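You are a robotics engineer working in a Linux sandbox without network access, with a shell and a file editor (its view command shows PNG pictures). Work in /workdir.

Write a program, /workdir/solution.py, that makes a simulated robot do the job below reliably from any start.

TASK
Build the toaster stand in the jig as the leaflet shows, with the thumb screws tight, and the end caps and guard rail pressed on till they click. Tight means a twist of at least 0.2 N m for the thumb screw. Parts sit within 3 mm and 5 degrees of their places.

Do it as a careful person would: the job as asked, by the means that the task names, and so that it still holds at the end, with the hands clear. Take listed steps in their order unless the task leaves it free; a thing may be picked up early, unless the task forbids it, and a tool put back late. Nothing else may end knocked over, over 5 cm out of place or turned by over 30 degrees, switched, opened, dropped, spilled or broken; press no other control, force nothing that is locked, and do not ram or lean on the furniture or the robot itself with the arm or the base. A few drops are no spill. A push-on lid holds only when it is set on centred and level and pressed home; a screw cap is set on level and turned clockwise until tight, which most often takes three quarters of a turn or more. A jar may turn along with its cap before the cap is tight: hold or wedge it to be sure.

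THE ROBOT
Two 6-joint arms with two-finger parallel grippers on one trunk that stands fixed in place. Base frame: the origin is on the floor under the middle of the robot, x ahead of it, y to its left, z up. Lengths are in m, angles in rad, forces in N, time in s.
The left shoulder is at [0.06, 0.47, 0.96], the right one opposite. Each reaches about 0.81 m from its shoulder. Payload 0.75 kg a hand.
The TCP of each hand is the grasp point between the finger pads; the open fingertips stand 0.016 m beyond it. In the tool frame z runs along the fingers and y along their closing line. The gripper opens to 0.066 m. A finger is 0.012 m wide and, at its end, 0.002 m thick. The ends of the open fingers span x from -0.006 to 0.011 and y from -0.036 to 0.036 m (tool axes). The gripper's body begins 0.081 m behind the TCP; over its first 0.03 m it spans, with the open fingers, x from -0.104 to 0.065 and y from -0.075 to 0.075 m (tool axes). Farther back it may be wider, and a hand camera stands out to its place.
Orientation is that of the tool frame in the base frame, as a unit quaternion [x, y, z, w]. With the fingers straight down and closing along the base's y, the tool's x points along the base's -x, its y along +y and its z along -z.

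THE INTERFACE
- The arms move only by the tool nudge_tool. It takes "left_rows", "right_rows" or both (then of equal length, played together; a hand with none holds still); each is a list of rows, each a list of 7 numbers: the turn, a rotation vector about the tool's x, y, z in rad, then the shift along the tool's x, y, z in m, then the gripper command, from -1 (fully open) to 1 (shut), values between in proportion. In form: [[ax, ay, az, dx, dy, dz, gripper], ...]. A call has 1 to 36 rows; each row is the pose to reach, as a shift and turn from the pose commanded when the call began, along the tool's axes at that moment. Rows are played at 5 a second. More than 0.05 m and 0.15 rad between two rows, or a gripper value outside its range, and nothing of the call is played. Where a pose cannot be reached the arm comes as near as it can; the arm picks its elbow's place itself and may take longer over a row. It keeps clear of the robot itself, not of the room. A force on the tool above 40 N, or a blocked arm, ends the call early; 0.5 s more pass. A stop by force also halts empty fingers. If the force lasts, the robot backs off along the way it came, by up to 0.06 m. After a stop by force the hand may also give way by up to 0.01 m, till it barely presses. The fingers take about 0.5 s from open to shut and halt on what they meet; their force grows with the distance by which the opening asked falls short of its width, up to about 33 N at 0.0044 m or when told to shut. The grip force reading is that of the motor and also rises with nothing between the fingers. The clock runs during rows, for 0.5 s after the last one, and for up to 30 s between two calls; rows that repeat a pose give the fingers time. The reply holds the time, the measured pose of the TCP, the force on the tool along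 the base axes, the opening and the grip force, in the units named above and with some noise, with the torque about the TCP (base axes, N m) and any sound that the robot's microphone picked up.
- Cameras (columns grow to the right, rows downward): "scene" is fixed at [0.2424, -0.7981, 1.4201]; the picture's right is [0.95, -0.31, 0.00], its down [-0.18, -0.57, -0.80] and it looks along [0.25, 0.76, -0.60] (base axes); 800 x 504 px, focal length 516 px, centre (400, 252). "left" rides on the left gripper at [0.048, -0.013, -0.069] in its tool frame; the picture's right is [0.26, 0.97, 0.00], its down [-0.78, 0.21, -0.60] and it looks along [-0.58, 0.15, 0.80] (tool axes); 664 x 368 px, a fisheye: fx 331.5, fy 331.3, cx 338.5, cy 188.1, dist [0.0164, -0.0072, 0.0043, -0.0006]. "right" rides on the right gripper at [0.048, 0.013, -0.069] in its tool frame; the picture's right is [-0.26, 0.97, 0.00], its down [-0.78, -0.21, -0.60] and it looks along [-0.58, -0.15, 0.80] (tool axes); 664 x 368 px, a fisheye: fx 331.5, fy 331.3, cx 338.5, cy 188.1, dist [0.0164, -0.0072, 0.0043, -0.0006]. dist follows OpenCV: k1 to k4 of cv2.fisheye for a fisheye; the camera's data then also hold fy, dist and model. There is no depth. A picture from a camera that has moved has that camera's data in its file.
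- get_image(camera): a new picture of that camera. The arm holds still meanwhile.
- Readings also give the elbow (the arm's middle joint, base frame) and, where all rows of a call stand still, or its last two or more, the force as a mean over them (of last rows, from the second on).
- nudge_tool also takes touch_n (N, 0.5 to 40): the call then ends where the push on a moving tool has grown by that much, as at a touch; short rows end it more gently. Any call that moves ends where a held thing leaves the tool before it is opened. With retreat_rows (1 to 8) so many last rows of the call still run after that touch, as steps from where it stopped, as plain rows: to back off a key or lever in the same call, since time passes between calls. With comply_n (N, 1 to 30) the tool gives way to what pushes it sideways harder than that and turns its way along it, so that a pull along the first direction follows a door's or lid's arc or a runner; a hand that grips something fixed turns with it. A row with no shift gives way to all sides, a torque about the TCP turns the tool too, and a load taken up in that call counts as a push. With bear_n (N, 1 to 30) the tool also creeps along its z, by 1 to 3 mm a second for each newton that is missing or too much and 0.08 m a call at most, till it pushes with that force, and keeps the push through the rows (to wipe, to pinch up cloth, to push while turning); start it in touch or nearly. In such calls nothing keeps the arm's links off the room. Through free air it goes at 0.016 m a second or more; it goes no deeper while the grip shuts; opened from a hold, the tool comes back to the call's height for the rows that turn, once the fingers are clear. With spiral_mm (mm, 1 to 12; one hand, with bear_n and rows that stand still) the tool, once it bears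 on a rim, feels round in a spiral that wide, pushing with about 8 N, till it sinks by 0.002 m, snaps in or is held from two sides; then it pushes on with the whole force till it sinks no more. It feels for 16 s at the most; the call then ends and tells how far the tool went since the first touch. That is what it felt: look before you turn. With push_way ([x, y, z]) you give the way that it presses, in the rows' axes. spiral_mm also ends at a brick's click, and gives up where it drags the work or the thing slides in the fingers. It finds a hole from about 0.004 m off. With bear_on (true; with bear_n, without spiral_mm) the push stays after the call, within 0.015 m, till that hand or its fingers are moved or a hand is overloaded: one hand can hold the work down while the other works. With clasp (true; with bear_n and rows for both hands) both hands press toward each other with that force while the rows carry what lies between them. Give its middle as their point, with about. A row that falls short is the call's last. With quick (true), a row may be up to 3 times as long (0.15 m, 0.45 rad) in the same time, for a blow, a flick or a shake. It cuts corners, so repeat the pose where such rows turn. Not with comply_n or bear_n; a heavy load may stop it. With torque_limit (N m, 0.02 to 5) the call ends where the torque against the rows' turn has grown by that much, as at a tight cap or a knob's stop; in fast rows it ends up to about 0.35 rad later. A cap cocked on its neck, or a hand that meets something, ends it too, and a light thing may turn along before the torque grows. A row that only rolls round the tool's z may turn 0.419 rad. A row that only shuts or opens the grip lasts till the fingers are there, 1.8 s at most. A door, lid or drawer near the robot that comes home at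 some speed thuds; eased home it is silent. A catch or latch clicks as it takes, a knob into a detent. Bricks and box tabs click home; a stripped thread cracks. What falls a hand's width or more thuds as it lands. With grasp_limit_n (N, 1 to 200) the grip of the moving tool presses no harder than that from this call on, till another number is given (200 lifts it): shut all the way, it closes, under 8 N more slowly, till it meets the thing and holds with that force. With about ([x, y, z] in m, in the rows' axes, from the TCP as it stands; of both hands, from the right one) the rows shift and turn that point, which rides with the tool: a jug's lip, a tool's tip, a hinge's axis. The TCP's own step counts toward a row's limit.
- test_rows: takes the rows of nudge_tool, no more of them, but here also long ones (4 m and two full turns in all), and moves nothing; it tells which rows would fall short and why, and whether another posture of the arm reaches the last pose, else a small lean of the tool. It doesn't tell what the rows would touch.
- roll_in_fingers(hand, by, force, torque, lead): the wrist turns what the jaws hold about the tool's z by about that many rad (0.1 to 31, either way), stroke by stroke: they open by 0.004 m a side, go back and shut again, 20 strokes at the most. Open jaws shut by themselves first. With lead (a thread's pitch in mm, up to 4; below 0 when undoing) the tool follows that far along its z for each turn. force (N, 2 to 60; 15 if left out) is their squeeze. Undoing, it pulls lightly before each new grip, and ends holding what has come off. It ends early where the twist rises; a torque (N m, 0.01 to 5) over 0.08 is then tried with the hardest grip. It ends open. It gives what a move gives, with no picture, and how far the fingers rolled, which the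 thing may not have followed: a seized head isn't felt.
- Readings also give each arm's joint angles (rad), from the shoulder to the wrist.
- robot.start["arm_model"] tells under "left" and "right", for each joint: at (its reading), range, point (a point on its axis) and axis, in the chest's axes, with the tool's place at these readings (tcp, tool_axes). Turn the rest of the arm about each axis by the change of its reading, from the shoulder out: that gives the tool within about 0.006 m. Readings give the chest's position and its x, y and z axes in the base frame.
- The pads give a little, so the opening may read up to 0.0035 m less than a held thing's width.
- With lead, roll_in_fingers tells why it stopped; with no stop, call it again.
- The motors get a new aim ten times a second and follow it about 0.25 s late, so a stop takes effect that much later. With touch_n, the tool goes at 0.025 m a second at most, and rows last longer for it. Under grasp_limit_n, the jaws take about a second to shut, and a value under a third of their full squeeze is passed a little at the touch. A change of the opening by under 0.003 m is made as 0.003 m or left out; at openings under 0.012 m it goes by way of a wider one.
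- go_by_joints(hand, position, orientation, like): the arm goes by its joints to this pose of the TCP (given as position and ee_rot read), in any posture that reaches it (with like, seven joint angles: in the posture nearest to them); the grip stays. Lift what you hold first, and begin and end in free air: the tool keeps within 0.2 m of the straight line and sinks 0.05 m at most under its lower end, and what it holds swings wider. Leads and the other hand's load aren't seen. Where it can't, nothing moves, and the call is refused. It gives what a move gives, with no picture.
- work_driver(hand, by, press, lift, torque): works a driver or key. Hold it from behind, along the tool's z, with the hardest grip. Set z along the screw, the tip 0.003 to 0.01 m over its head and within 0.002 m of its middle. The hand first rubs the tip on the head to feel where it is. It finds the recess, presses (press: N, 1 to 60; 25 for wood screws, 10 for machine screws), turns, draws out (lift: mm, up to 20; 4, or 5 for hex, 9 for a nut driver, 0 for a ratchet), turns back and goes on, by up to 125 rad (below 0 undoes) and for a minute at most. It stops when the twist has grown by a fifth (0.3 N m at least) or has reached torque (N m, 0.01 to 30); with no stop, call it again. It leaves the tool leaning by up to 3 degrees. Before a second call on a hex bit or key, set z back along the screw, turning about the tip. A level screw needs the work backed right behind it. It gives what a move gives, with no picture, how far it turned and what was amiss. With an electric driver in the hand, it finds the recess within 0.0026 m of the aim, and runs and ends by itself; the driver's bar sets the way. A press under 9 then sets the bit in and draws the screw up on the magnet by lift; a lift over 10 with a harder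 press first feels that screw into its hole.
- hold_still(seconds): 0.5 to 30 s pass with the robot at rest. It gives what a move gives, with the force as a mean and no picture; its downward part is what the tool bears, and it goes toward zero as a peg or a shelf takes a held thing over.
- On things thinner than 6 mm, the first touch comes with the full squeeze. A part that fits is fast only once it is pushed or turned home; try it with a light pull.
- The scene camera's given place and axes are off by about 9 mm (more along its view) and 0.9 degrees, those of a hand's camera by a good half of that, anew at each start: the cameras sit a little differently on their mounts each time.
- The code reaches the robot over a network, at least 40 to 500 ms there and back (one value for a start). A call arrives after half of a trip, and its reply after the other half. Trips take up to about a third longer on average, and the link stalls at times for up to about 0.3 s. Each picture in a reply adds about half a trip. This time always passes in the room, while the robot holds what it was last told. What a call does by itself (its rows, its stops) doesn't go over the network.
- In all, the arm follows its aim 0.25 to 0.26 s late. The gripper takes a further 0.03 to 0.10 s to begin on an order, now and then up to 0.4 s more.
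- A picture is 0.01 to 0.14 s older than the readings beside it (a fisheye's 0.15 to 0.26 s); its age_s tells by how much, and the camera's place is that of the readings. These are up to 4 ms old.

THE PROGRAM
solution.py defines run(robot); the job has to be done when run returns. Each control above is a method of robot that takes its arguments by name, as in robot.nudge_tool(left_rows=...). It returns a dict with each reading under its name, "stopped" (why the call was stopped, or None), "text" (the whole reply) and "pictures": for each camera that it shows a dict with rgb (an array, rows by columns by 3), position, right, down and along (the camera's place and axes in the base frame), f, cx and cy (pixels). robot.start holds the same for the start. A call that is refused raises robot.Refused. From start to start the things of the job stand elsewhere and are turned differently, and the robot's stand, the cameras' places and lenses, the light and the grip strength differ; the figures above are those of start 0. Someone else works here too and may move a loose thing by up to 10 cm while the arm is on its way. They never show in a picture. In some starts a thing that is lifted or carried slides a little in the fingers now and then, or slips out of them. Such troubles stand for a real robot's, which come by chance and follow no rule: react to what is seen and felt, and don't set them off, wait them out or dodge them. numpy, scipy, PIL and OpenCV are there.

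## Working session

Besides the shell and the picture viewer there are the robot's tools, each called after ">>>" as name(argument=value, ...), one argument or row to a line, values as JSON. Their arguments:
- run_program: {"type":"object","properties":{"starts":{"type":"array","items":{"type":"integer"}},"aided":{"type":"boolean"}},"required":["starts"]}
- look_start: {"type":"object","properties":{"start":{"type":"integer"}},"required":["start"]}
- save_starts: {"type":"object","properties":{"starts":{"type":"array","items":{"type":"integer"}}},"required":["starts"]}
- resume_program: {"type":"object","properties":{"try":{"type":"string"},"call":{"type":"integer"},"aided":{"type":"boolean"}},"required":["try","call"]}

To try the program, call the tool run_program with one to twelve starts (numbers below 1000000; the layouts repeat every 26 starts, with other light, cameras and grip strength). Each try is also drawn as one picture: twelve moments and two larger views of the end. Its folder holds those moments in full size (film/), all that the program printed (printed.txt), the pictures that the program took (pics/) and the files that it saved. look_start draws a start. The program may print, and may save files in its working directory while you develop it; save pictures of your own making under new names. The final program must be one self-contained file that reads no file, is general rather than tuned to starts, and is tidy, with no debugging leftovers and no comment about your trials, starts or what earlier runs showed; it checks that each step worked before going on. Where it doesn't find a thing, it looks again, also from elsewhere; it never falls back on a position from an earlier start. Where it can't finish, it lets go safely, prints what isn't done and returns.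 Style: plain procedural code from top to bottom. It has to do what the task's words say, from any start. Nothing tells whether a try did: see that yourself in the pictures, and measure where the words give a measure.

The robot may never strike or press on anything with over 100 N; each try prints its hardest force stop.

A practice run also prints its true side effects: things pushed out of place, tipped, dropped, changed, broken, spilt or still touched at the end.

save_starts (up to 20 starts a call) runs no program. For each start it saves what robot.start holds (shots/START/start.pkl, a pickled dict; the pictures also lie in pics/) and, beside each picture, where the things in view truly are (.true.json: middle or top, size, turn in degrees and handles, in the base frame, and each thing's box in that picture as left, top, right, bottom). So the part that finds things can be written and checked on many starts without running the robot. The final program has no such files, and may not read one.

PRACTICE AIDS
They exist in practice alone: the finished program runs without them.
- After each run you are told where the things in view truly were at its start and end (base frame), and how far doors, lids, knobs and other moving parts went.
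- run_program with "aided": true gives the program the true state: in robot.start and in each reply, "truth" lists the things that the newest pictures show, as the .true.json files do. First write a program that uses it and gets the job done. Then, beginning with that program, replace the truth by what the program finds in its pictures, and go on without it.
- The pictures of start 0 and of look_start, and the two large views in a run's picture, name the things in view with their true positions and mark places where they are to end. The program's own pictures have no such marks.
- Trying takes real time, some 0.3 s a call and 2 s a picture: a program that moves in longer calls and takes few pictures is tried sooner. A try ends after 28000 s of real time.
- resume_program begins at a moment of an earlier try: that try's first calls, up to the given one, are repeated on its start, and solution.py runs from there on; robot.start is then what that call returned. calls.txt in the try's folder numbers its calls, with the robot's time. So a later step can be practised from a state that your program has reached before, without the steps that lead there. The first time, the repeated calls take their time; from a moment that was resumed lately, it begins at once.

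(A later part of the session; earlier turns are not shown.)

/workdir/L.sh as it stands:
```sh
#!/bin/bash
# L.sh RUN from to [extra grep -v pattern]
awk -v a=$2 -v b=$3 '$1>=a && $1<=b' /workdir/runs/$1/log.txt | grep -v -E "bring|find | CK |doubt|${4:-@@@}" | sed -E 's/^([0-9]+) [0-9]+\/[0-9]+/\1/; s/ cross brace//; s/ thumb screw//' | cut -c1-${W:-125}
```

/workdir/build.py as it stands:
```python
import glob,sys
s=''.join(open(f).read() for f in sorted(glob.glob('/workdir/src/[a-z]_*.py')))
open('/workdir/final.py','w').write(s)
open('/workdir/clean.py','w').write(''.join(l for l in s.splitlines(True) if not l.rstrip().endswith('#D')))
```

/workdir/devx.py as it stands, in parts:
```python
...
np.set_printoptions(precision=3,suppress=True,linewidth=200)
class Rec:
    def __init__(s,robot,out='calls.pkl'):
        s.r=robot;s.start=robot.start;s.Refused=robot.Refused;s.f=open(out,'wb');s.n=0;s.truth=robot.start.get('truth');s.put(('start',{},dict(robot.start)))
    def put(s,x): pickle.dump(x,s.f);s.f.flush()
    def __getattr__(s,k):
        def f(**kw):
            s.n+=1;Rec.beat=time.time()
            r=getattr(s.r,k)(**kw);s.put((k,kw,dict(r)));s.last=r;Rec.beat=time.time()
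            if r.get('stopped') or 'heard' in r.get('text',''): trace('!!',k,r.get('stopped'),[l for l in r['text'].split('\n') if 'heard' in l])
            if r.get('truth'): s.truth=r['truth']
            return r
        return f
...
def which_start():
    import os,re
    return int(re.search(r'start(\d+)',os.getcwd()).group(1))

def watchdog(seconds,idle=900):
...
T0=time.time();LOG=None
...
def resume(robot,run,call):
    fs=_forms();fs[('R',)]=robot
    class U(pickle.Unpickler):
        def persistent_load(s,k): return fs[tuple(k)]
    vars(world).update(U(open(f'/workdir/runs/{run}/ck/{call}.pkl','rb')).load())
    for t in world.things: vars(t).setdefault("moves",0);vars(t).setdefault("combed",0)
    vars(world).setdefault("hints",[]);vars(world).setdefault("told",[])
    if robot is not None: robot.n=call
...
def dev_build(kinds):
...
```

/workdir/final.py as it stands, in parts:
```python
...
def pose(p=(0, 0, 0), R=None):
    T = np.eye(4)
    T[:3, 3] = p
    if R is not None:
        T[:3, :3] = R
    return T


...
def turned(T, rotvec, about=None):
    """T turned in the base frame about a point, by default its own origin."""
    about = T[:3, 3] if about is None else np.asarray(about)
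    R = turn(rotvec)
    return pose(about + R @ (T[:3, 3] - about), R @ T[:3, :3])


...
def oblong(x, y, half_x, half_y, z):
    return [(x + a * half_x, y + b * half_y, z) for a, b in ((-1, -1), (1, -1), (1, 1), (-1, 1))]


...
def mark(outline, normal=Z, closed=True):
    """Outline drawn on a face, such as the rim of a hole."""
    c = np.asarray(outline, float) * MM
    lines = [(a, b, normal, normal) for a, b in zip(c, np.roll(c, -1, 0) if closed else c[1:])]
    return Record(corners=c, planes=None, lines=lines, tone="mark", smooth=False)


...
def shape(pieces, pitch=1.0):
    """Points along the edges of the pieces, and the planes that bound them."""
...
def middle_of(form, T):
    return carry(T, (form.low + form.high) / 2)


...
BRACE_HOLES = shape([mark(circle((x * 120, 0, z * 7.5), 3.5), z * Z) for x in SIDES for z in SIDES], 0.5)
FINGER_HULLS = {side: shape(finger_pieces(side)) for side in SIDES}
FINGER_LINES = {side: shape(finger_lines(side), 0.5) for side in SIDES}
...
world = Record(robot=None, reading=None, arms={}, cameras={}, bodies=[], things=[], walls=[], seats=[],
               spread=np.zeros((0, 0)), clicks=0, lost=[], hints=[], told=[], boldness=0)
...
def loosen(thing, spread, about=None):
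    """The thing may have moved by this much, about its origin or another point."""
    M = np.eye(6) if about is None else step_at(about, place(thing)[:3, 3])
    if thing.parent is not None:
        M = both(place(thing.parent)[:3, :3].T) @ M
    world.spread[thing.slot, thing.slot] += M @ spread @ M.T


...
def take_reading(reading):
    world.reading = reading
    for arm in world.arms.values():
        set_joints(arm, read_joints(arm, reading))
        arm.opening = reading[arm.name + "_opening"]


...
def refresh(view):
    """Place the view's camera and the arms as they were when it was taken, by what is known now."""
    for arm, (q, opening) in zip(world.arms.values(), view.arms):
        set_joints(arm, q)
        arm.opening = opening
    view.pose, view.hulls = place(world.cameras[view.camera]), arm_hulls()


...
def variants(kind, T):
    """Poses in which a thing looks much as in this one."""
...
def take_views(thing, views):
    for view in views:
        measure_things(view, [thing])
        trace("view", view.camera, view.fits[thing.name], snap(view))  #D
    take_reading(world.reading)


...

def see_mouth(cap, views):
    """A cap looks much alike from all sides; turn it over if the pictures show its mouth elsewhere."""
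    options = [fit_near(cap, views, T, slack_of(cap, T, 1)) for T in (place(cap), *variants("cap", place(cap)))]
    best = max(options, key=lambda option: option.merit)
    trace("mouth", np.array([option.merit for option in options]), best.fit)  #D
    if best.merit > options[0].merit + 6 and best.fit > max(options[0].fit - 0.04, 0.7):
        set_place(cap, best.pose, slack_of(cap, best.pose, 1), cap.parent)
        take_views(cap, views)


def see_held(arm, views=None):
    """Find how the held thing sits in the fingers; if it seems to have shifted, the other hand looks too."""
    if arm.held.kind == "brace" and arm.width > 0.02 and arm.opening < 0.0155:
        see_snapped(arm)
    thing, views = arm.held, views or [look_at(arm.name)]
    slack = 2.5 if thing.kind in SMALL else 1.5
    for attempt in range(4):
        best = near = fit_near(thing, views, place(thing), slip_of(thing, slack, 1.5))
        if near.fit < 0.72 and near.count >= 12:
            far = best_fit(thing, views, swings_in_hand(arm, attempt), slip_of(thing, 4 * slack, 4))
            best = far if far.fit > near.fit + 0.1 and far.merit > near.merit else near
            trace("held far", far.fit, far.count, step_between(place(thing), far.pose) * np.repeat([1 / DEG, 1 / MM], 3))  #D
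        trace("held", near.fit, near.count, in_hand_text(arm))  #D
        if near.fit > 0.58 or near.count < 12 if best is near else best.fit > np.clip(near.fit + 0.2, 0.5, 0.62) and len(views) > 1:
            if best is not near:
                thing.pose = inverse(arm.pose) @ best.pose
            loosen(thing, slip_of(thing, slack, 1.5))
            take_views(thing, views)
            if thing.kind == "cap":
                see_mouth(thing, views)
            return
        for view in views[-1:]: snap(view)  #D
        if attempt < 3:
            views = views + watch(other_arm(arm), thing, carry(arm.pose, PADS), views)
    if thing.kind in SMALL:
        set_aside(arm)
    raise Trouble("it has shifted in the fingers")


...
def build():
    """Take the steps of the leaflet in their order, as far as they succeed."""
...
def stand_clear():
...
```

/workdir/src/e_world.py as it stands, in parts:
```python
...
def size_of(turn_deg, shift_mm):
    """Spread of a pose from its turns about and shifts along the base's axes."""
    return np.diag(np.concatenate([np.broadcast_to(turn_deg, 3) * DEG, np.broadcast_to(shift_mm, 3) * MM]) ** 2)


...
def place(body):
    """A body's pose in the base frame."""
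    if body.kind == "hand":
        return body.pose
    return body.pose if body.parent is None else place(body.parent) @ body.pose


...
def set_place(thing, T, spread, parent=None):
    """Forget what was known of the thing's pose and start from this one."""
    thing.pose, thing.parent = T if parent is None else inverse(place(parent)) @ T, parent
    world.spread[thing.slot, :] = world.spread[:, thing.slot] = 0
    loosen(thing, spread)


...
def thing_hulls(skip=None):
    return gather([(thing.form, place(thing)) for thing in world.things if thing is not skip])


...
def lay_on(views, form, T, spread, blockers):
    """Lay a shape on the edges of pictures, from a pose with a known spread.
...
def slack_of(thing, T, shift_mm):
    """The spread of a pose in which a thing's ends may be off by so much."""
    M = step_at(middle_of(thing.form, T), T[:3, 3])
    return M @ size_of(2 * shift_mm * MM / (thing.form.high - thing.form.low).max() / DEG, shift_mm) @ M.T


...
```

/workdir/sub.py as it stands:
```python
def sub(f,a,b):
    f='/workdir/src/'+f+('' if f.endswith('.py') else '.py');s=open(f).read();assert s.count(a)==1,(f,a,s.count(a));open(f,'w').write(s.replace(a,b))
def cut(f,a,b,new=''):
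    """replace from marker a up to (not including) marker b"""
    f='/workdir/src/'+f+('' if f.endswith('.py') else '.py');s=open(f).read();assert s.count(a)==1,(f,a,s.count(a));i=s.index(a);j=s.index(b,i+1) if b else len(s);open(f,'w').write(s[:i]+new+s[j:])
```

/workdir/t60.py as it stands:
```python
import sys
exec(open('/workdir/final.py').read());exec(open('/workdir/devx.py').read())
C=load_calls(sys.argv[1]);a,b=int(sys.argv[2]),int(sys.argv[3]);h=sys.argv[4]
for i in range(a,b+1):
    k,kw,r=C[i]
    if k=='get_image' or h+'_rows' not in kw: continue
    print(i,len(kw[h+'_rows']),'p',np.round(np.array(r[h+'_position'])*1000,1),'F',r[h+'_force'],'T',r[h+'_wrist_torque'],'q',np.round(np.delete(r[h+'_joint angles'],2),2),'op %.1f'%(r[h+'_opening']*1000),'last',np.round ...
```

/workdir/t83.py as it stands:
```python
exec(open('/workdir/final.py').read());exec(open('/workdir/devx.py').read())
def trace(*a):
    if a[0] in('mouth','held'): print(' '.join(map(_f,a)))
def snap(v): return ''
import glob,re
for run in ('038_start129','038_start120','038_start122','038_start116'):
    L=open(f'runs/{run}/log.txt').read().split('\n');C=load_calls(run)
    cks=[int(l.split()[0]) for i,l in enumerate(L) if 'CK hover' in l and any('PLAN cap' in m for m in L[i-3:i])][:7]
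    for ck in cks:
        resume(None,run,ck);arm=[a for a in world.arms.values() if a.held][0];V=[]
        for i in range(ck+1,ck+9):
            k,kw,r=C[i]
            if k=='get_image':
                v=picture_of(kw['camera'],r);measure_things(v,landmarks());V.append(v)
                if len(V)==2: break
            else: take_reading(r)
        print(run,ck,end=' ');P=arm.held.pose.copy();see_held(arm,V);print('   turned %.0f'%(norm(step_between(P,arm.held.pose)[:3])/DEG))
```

View /workdir/v/c.png

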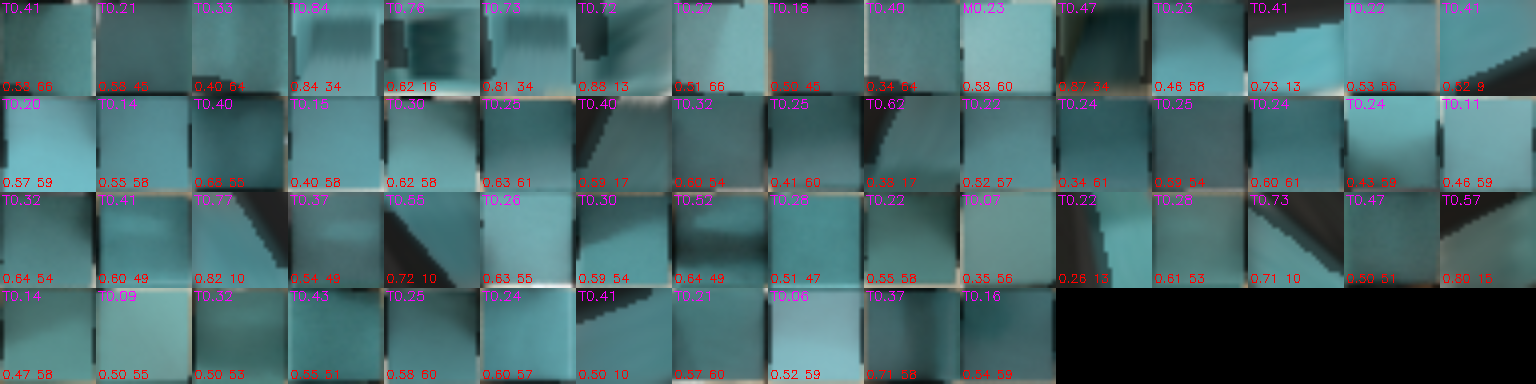

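```bash
cd /workdir; cat > e8.py <<'E'
exec(open('sub.py').read())
cut('l_hands','def see_mouth(cap, views):','def see_held(','''def signs_of(marks, thing, T, views):
    """How much some pictures speak for marks on a thing at a pose (above 0) or against them."""
    seen = [lay_on([view], marks, T, size_of(0.5, 0.35), thing_hulls(thing))[2:] for view in views]
    return sum((fit - 0.6) * count for fit, count in seen if count >= 20)


def see_mouth(cap, views):
    """A cap looks much alike from all sides; turn it over if the pictures show its mouth elsewhere."""
    signs = [signs_of(CAP_MOUTH, cap, T, views) for T in (place(cap), variants("cap", place(cap))[-1])]
    trace("mouth", np.array(signs))  #D
    if signs[1] > signs[0] + 3:
        set_place(cap, variants("cap", place(cap))[-1], slack_of(cap, place(cap), 1), cap.parent)
        take_views(cap, views)


''')
sub('b_forms','FINGER_HULLS =','CAP_MOUTH = shape([mark(oblong(0, 0, 8, 8, 0), -Z)], 0.8)\nFINGER_HULLS =')
E
python e8.py; python build.py; python t83.py 2>&1 | paste - - - | cut -c1-190 | awk '{print $1,$2,$(NF-4),$(NF-3),$(NF-2),$(NF-1),$NF}'
```

```text
038_start129 782 mouth [0.0 -10.7] turned 2
038_start129 814 mouth [0.0 -17.9] turned 0
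038_start129 841 mouth [0.0 0.0] turned 1
038_start129 874 mouth [0.0 -16.3] turned 1
038_start129 922 mouth [0.0 -6.8] turned 1
038_start129 952 mouth [0.0 5.0] turned 178
038_start129 977 mouth [0.0 1.7] turned 1
038_start120 1164 mouth [0.0 -19.2] turned 0
038_start120 1199 mouth [0.0 0.0] turned 1
038_start120 1226 mouth [0.0 -20.2] turned 2
038_start120 1254 mouth [0.0 -25.5] turned 9
038_start122 771 mouth [0.0 -19.3] turned 1
038_start122 802 mouth [0.0 -17.4] turned 0
038_start122 832 mouth [0.0 0.0] turned 1
038_start122 859 mouth [0.0 -17.4] turned 0
038_start122 886 mouth [0.0 -19.7] turned 1
038_start116 1138 mouth [0.0 -20.7] turned 1
```

```bash
cd /workdir; cat > e8.py <<'E'
exec(open('sub.py').read())
cut('l_hands','def signs_of(marks, thing, T, views):','def see_held(','''def see_mouth(cap, views):
    """A cap looks much alike from both ends; turn it over if the pictures show its mouth at the other one."""
    signs = np.zeros(2)
    for view in views:
        refresh(view)
        for k, T in enumerate((place(cap), variants("cap", place(cap))[-1])):
            fit, count = lay_on([view], CAP_MOUTH, T, size_of(0.5, 0.35), thing_hulls(cap))[2:]
            signs[k] += (fit - 0.58) * count * (count >= 20)
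    take_reading(world.reading)
    trace("mouth", signs)  #D
    if signs[1] > signs[0] + 3:
        cap.pose = turned(cap.pose, np.pi * cap.pose[:3, 0], middle_of(cap.form, cap.pose))
        loosen(cap, slack_of(cap, place(cap), 1.5))
        take_views(cap, views)


''')
E
python e8.py; python build.py; python t83.py 2>&1 | paste - - - | cut -c1-190 | awk '{print $1,$2,$(NF-3),$(NF-2),$(NF-1),$NF}' | head -8
cat > solution.py <<'E'
exec(open('/workdir/final.py').read());exec(open('/workdir/devx.py').read())
JOBS={122:(905,['rail']),137:(278,['shelf']),121:(330,['shelf']),112:(216,['brace']),106:(211,['brace']),124:(1055,['rail']),127:(1042,['rail']),114:(1226,['rail'])}
def run(robot):
    watchdog(1500);n=which_start();ck,kinds=JOBS[n]
    resume(Rec(robot),f'038_start{n}',ck)
    dev_build(kinds)
    if n==121: pass
    stand_clear()
E
for s in 112 106; do ls runs/038_start$s/ck | sort -n | tail -8 | tr '\n' ' '; W=120 ./L.sh 038_start$s 150 260 'view|sink|where' | tail -22; done
```

```text
038_start129 782 [0.0 -11.5] turned 2
038_start129 814 [0.0 -16.7] turned 0
038_start129 841 [0.0 0.0] turned 1
038_start129 874 [0.0 -16.0] turned 1
038_start129 922 [0.0 8.7] turned 178
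038_start129 952 [0.0 4.9] turned 179
038_start129 977 [0.0 3.1] turned 179
038_start120 1164 [0.0 -19.8] turned 0
127.pkl 153.pkl 162.pkl 182.pkl 184.pkl 202.pkl 216.pkl 217.pkl 153 PLAN brace 13 direct 2.36 r t51 az0 m9 [3 5 4] -> r t50 az0 m9 [3 5 4] back 0
155 before brace 13 (0.91 234) 
157 before brace 13 (0.89 245) 
160 shut 18.2 of 21.1
162 !! nudge_tool stopped in row 11 (right hand): the held thing left the tool; the commanded pose is now the measured o
162 TROUBLE it has slipped out of the fingers
174 PLAN brace 12 stop 3.91 r t15 az-177 m9 [-15   0   9] -> r t15 az90 m9 [-15   0   9] front 0
176 before brace 12 (0.96 179) 
178 before brace 12 (0.95 162) 
180 shut 14.1 of 15.0
181 lifted 14.1
182 held 0.97 121.0 [-0.0 0.1 0.0 -0.1 0.0 0.0] op 14.1
182 PLAN brace 12 stop 3.69 r t15 az-174 m5 [-16   1  10] -> r t15 az88 m9 [-16   1  10] front 0
187 held 0.87 223.0 [0.7 0.8 0.0 -0.4 -1.0 1.1] op 14.1
202 seen front 0.87 389.0 True
202 PLAN brace 12 direct 2.31 r t49 az0 m9 [-3 -5  4] -> r t50 az0 m9 [-3 -5  4] back 0
206 before brace 12 (0.88 245) 
209 before brace 12 (0.90 248) 
212 shut 18.2 of 21.1
215 lifted 17.9
216 held 0.93 193.0 [-0.0 0.0 0.0 -0.0 0.0 0.2] op 17.9
216 PLAN brace 12 direct 2.24 r t50 az1 m5 [-4 -5  3] -> r t51 az0 m9 [-4 -5  3] back 0
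149.pkl 157.pkl 159.pkl 179.pkl 181.pkl 200.pkl 211.pkl 212.pkl 159 !! nudge_tool stopped in row 10 (right hand): the held thing left the tool; the commanded pose is now the measured o
159 TROUBLE it has slipped out of the fingers
168 PLAN brace 12 stop 4.74 r t8 az-3 m9 [-28   0  10] -> r t7 az90 m9 [-28   0  10] front 0
171 before brace 12 (0.69 225) 
174 before brace 12 (0.76 237) 
177 shut 14.1 of 15.0
178 lifted 14.1
179 held 0.90 133.0 [0.0 0.0 -0.0 -0.0 0.1 -0.0] op 14.1
179 PLAN brace 12 stop 4.34 r t8 az-2 m5 [-27   0  12] -> r t8 az91 m9 [-27   0  12] front 0
184 held 0.87 239.0 [0.2 0.3 -0.1 0.0 -0.1 0.0] op 14.1
200 seen front 0.85 364.0 True
200 PLAN brace 12 direct 2.75 r t51 az13 m9 [2 6 5] -> r t51 az13 m9 [2 6 5] back 0
203 before brace 12 (0.88 232) 
205 before brace 12 (0.87 235) 
207 shut 18.2 of 21.1
210 lifted 18.2
211 held 0.93 175.0 [0.0 -0.0 -0.0 0.0 0.0 0.0] op 18.2
211 PLAN brace 12 direct 2.44 r t51 az13 m5 [2 4 2] -> r t53 az14 m9 [2 4 2] back 0
227 held far 0.80 551.0 [-0.3 0.6 0.2 -1.8 -1.1 2.3]
227 held 0.64 559.0 [-2.3 0.9 0.1 -0.7 -0.2 -2.4] op 17.9
236 wiggled 8.73
237 wiggled 8.33
```

```bash
cd /workdir; for r in runs/03[4-8]_start*; do n=$(grep -c "of 21.1" $r/log.txt); k=$(grep -E "left the tool" $r/log.txt | cut -d' ' -f1 | tr '\n' ' '); s=$(grep -c "snapped round" $r/log.txt); echo "$(basename $r) corner $n slips: $k snapped $s"; done | awk '$3>0 || $5!="snapped"'; python t60.py 038_start112 158 163 right; python t60.py 038_start112 212 218 right;  python t60.py 038_start106 155 160 right; W=120 ./L.sh 038_start106 236 300 'view|sink|where' | tail
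```

```text
034_start89 corner 1 slips:  snapped 0
034_start91 corner 1 slips:  snapped 0
034_start93 corner 1 slips:  snapped 0
035_start100 corner 2 slips:  snapped 0
035_start101 corner 1 slips:  snapped 0
035_start102 corner 2 slips:  snapped 0
035_start103 corner 2 slips: 313  snapped 0
035_start90 corner 4 slips:  snapped 0
035_start94 corner 1 slips:  snapped 0
035_start95 corner 1 slips:  snapped 0
035_start96 corner 2 slips:  snapped 0
035_start97 corner 2 slips:  snapped 0
035_start98 corner 1 slips:  snapped 0
035_start99 corner 1 slips:  snapped 0
038_start106 corner 1 slips: 159  snapped 0
038_start112 corner 2 slips: 162  snapped 0
038_start116 corner 2 slips:  snapped 0
038_start120 corner 1 slips:  snapped 0
038_start121 corner 1 slips:  snapped 0
038_start122 corner 1 slips:  snapped 0
038_start123 corner 2 slips:  snapped 0
038_start124 corner 1 slips:  snapped 0
038_start127 corner 1 slips:  snapped 0
038_start129 corner 1 slips:  snapped 0
158 4 p [ 550.6 -146.   813.5] F [-9.1, -7.1, 5.2] T [-0.14, -0.06, -0.33] q [ 0.78  0.75  1.55 -1.37  0.63  0.3 ] op 39.0 last [-0.2 -0.2  0.1 -0.5  0.7 19.9] 
159 5 p [ 551.9 -145.6  814.8] F [-7.6, -8.1, 4.3] T [-0.24, -0.21, -0.19] q [ 0.78  0.75  1.54 -1.36  0.62  0.28] op 39.0 last [-0.  -0.  -0.  -0.2 -0.7  0. ] 
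160 1 p [ 552.1 -145.   814.1] F [-7.1, -5.4, 5.7] T [0.27, 0.19, 0.28] q [ 0.78  0.75  1.54 -1.36  0.62  0.29] op 18.2 last [ 0.  0.  0.  0. -0.  0.] 
161 25 p [ 552.2 -144.9  823.9] F [8.2, 9.4, -9.1] T [-0.16, 0.0, -0.29] q [ 0.78  0.73  1.54 -1.33  0.63  0.25] op 17.9 last [  0.8  -0.6   1.   -0.6 -21.4 -15.2] 
162 25 p [ 552.6 -143.9  830.1] F [-2.1, -2.4, -0.9] T [0.19, 0.04, 0.36] q [ 0.78  0.73  1.52 -1.28  0.66  0.22] op 0.0 last [ -0.   -0.    0.    0.2 -10.4  -8.2] 
212 1 p [ 551.6 -142.4  814. ] F [-8.7, -6.2, 4.1] T [-0.24, -0.17, -0.15] q [ 0.78  0.76  1.53 -1.34  0.62  0.26] op 18.2 last [ 0. -0.  0.  0.  0. -0.] 
213 25 p [ 550.8 -142.8  825. ] F [2.5, 1.7, -8.3] T [-0.08, -0.06, 0.0] q [ 0.78  0.73  1.53 -1.29  0.63  0.21] op 18.2 last [  0.7  -0.6   0.7   0.  -21.6 -15.8] 
214 25 p [ 551.3 -143.9  835.5] F [0.3, 1.8, -7.1] T [-0.17, -0.1, -0.19] q [ 0.78  0.7   1.54 -1.26  0.64  0.18] op 17.9 last [ -0.   -0.    0.    0.2 -10.4  -8.3] 
215 4 p [ 551.2 -143.3  846.7] F [1.1, 0.0, -8.7] T [0.16, -0.03, 0.31] q [ 0.78  0.68  1.53 -1.23  0.64  0.14] op 17.9 last [  0.2   0.    0.1  -1.5 -10.1  -8.4] 
217 11 p [ 669.7 -145.6  840.5] F [-16.7, -12.6, 3.7] T [0.15, -0.17, 0.23] q [ 0.63  1.    0.93 -0.9   0.68 -0.37] op 14.1 last [ -1.    1.3  -0.6   5.5 -53.3 105.5] 
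155 1 p [ 501.1 -313.5  769.9] F [-10.5, -5.0, 4.7] T [0.14, -0.02, -0.02] q [ 0.39  0.57  1.82 -0.24  0.51  0.53] op 14.1 last [-0. -0.  0.  0.  0.  0.] 
156 6 p [ 501.4 -313.8  805.5] F [-0.5, 0.5, -9.1] T [0.05, -0.26, 0.1] q [ 0.39  0.49  1.81 -0.21  0.6   0.5 ] op 14.1 last [ -0.3  -1.3   0.3 -17.9  -0.2 -45.3] 
159 36 p [ 504.8 -281.2  936.5] F [-1.7, -0.1, -1.2] T [0.17, -0.2, -0.01] q [ 0.44  0.27  1.68 -0.12  0.85  0.32] op 0.0 last [ -34.9   13.6 -114.1   10.9  224.8  -59.3] 
160 10 p [ 436.3 -303.7  964.2] F [0.8, -0.1, -6.3] T [0.21, -0.16, 0.04] q [ 0.49  0.2   1.65 -0.17  1.28 -0.33] op 0.0 last [  2.2  17.7 -40.1  53.3  -8.6 -57.4] 
236 wiggled 8.73
237 wiggled 8.33
```

```bash
cd /workdir; python - <<'E'
s=open('devx.py').read()
s=s.replace("            s.n+=1;Rec.beat=time.time()\n","            s.n+=1;Rec.beat=time.time()\n            if time.time()-T0>Rec.limit: raise TimeoutError('dev time limit')\n").replace("class Rec:\n","class Rec:\n    limit=1e9\n")
open('devx.py','w').write(s)
E
cat > mkfull.sh <<'E'
#!/bin/sh
# self-contained dev build (logs + checkpoints) as solution.py
cd /workdir; python build.py; cat final.py devx.py > solution.py
printf '\njob=run\ndef run(robot):\n    Rec.limit=%s;watchdog(Rec.limit+900)\n    try: job(Rec(robot))\n    except TimeoutError as e: print(e)\n' ${1:-5400} >> solution.py
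E
./mkfull.sh 5400; tail -6 solution.py; rm -rf runs/03[0-7]*/pics runs/03[0-3]*/snap; df -h /workdir | tail -1
```

```text
job=run
def run(robot):
    Rec.limit=5400;watchdog(Rec.limit+900)
    try: job(Rec(robot))
    except TimeoutError as e: print(e)
/dev/vda        252G  8.9G   73G  11% /
```

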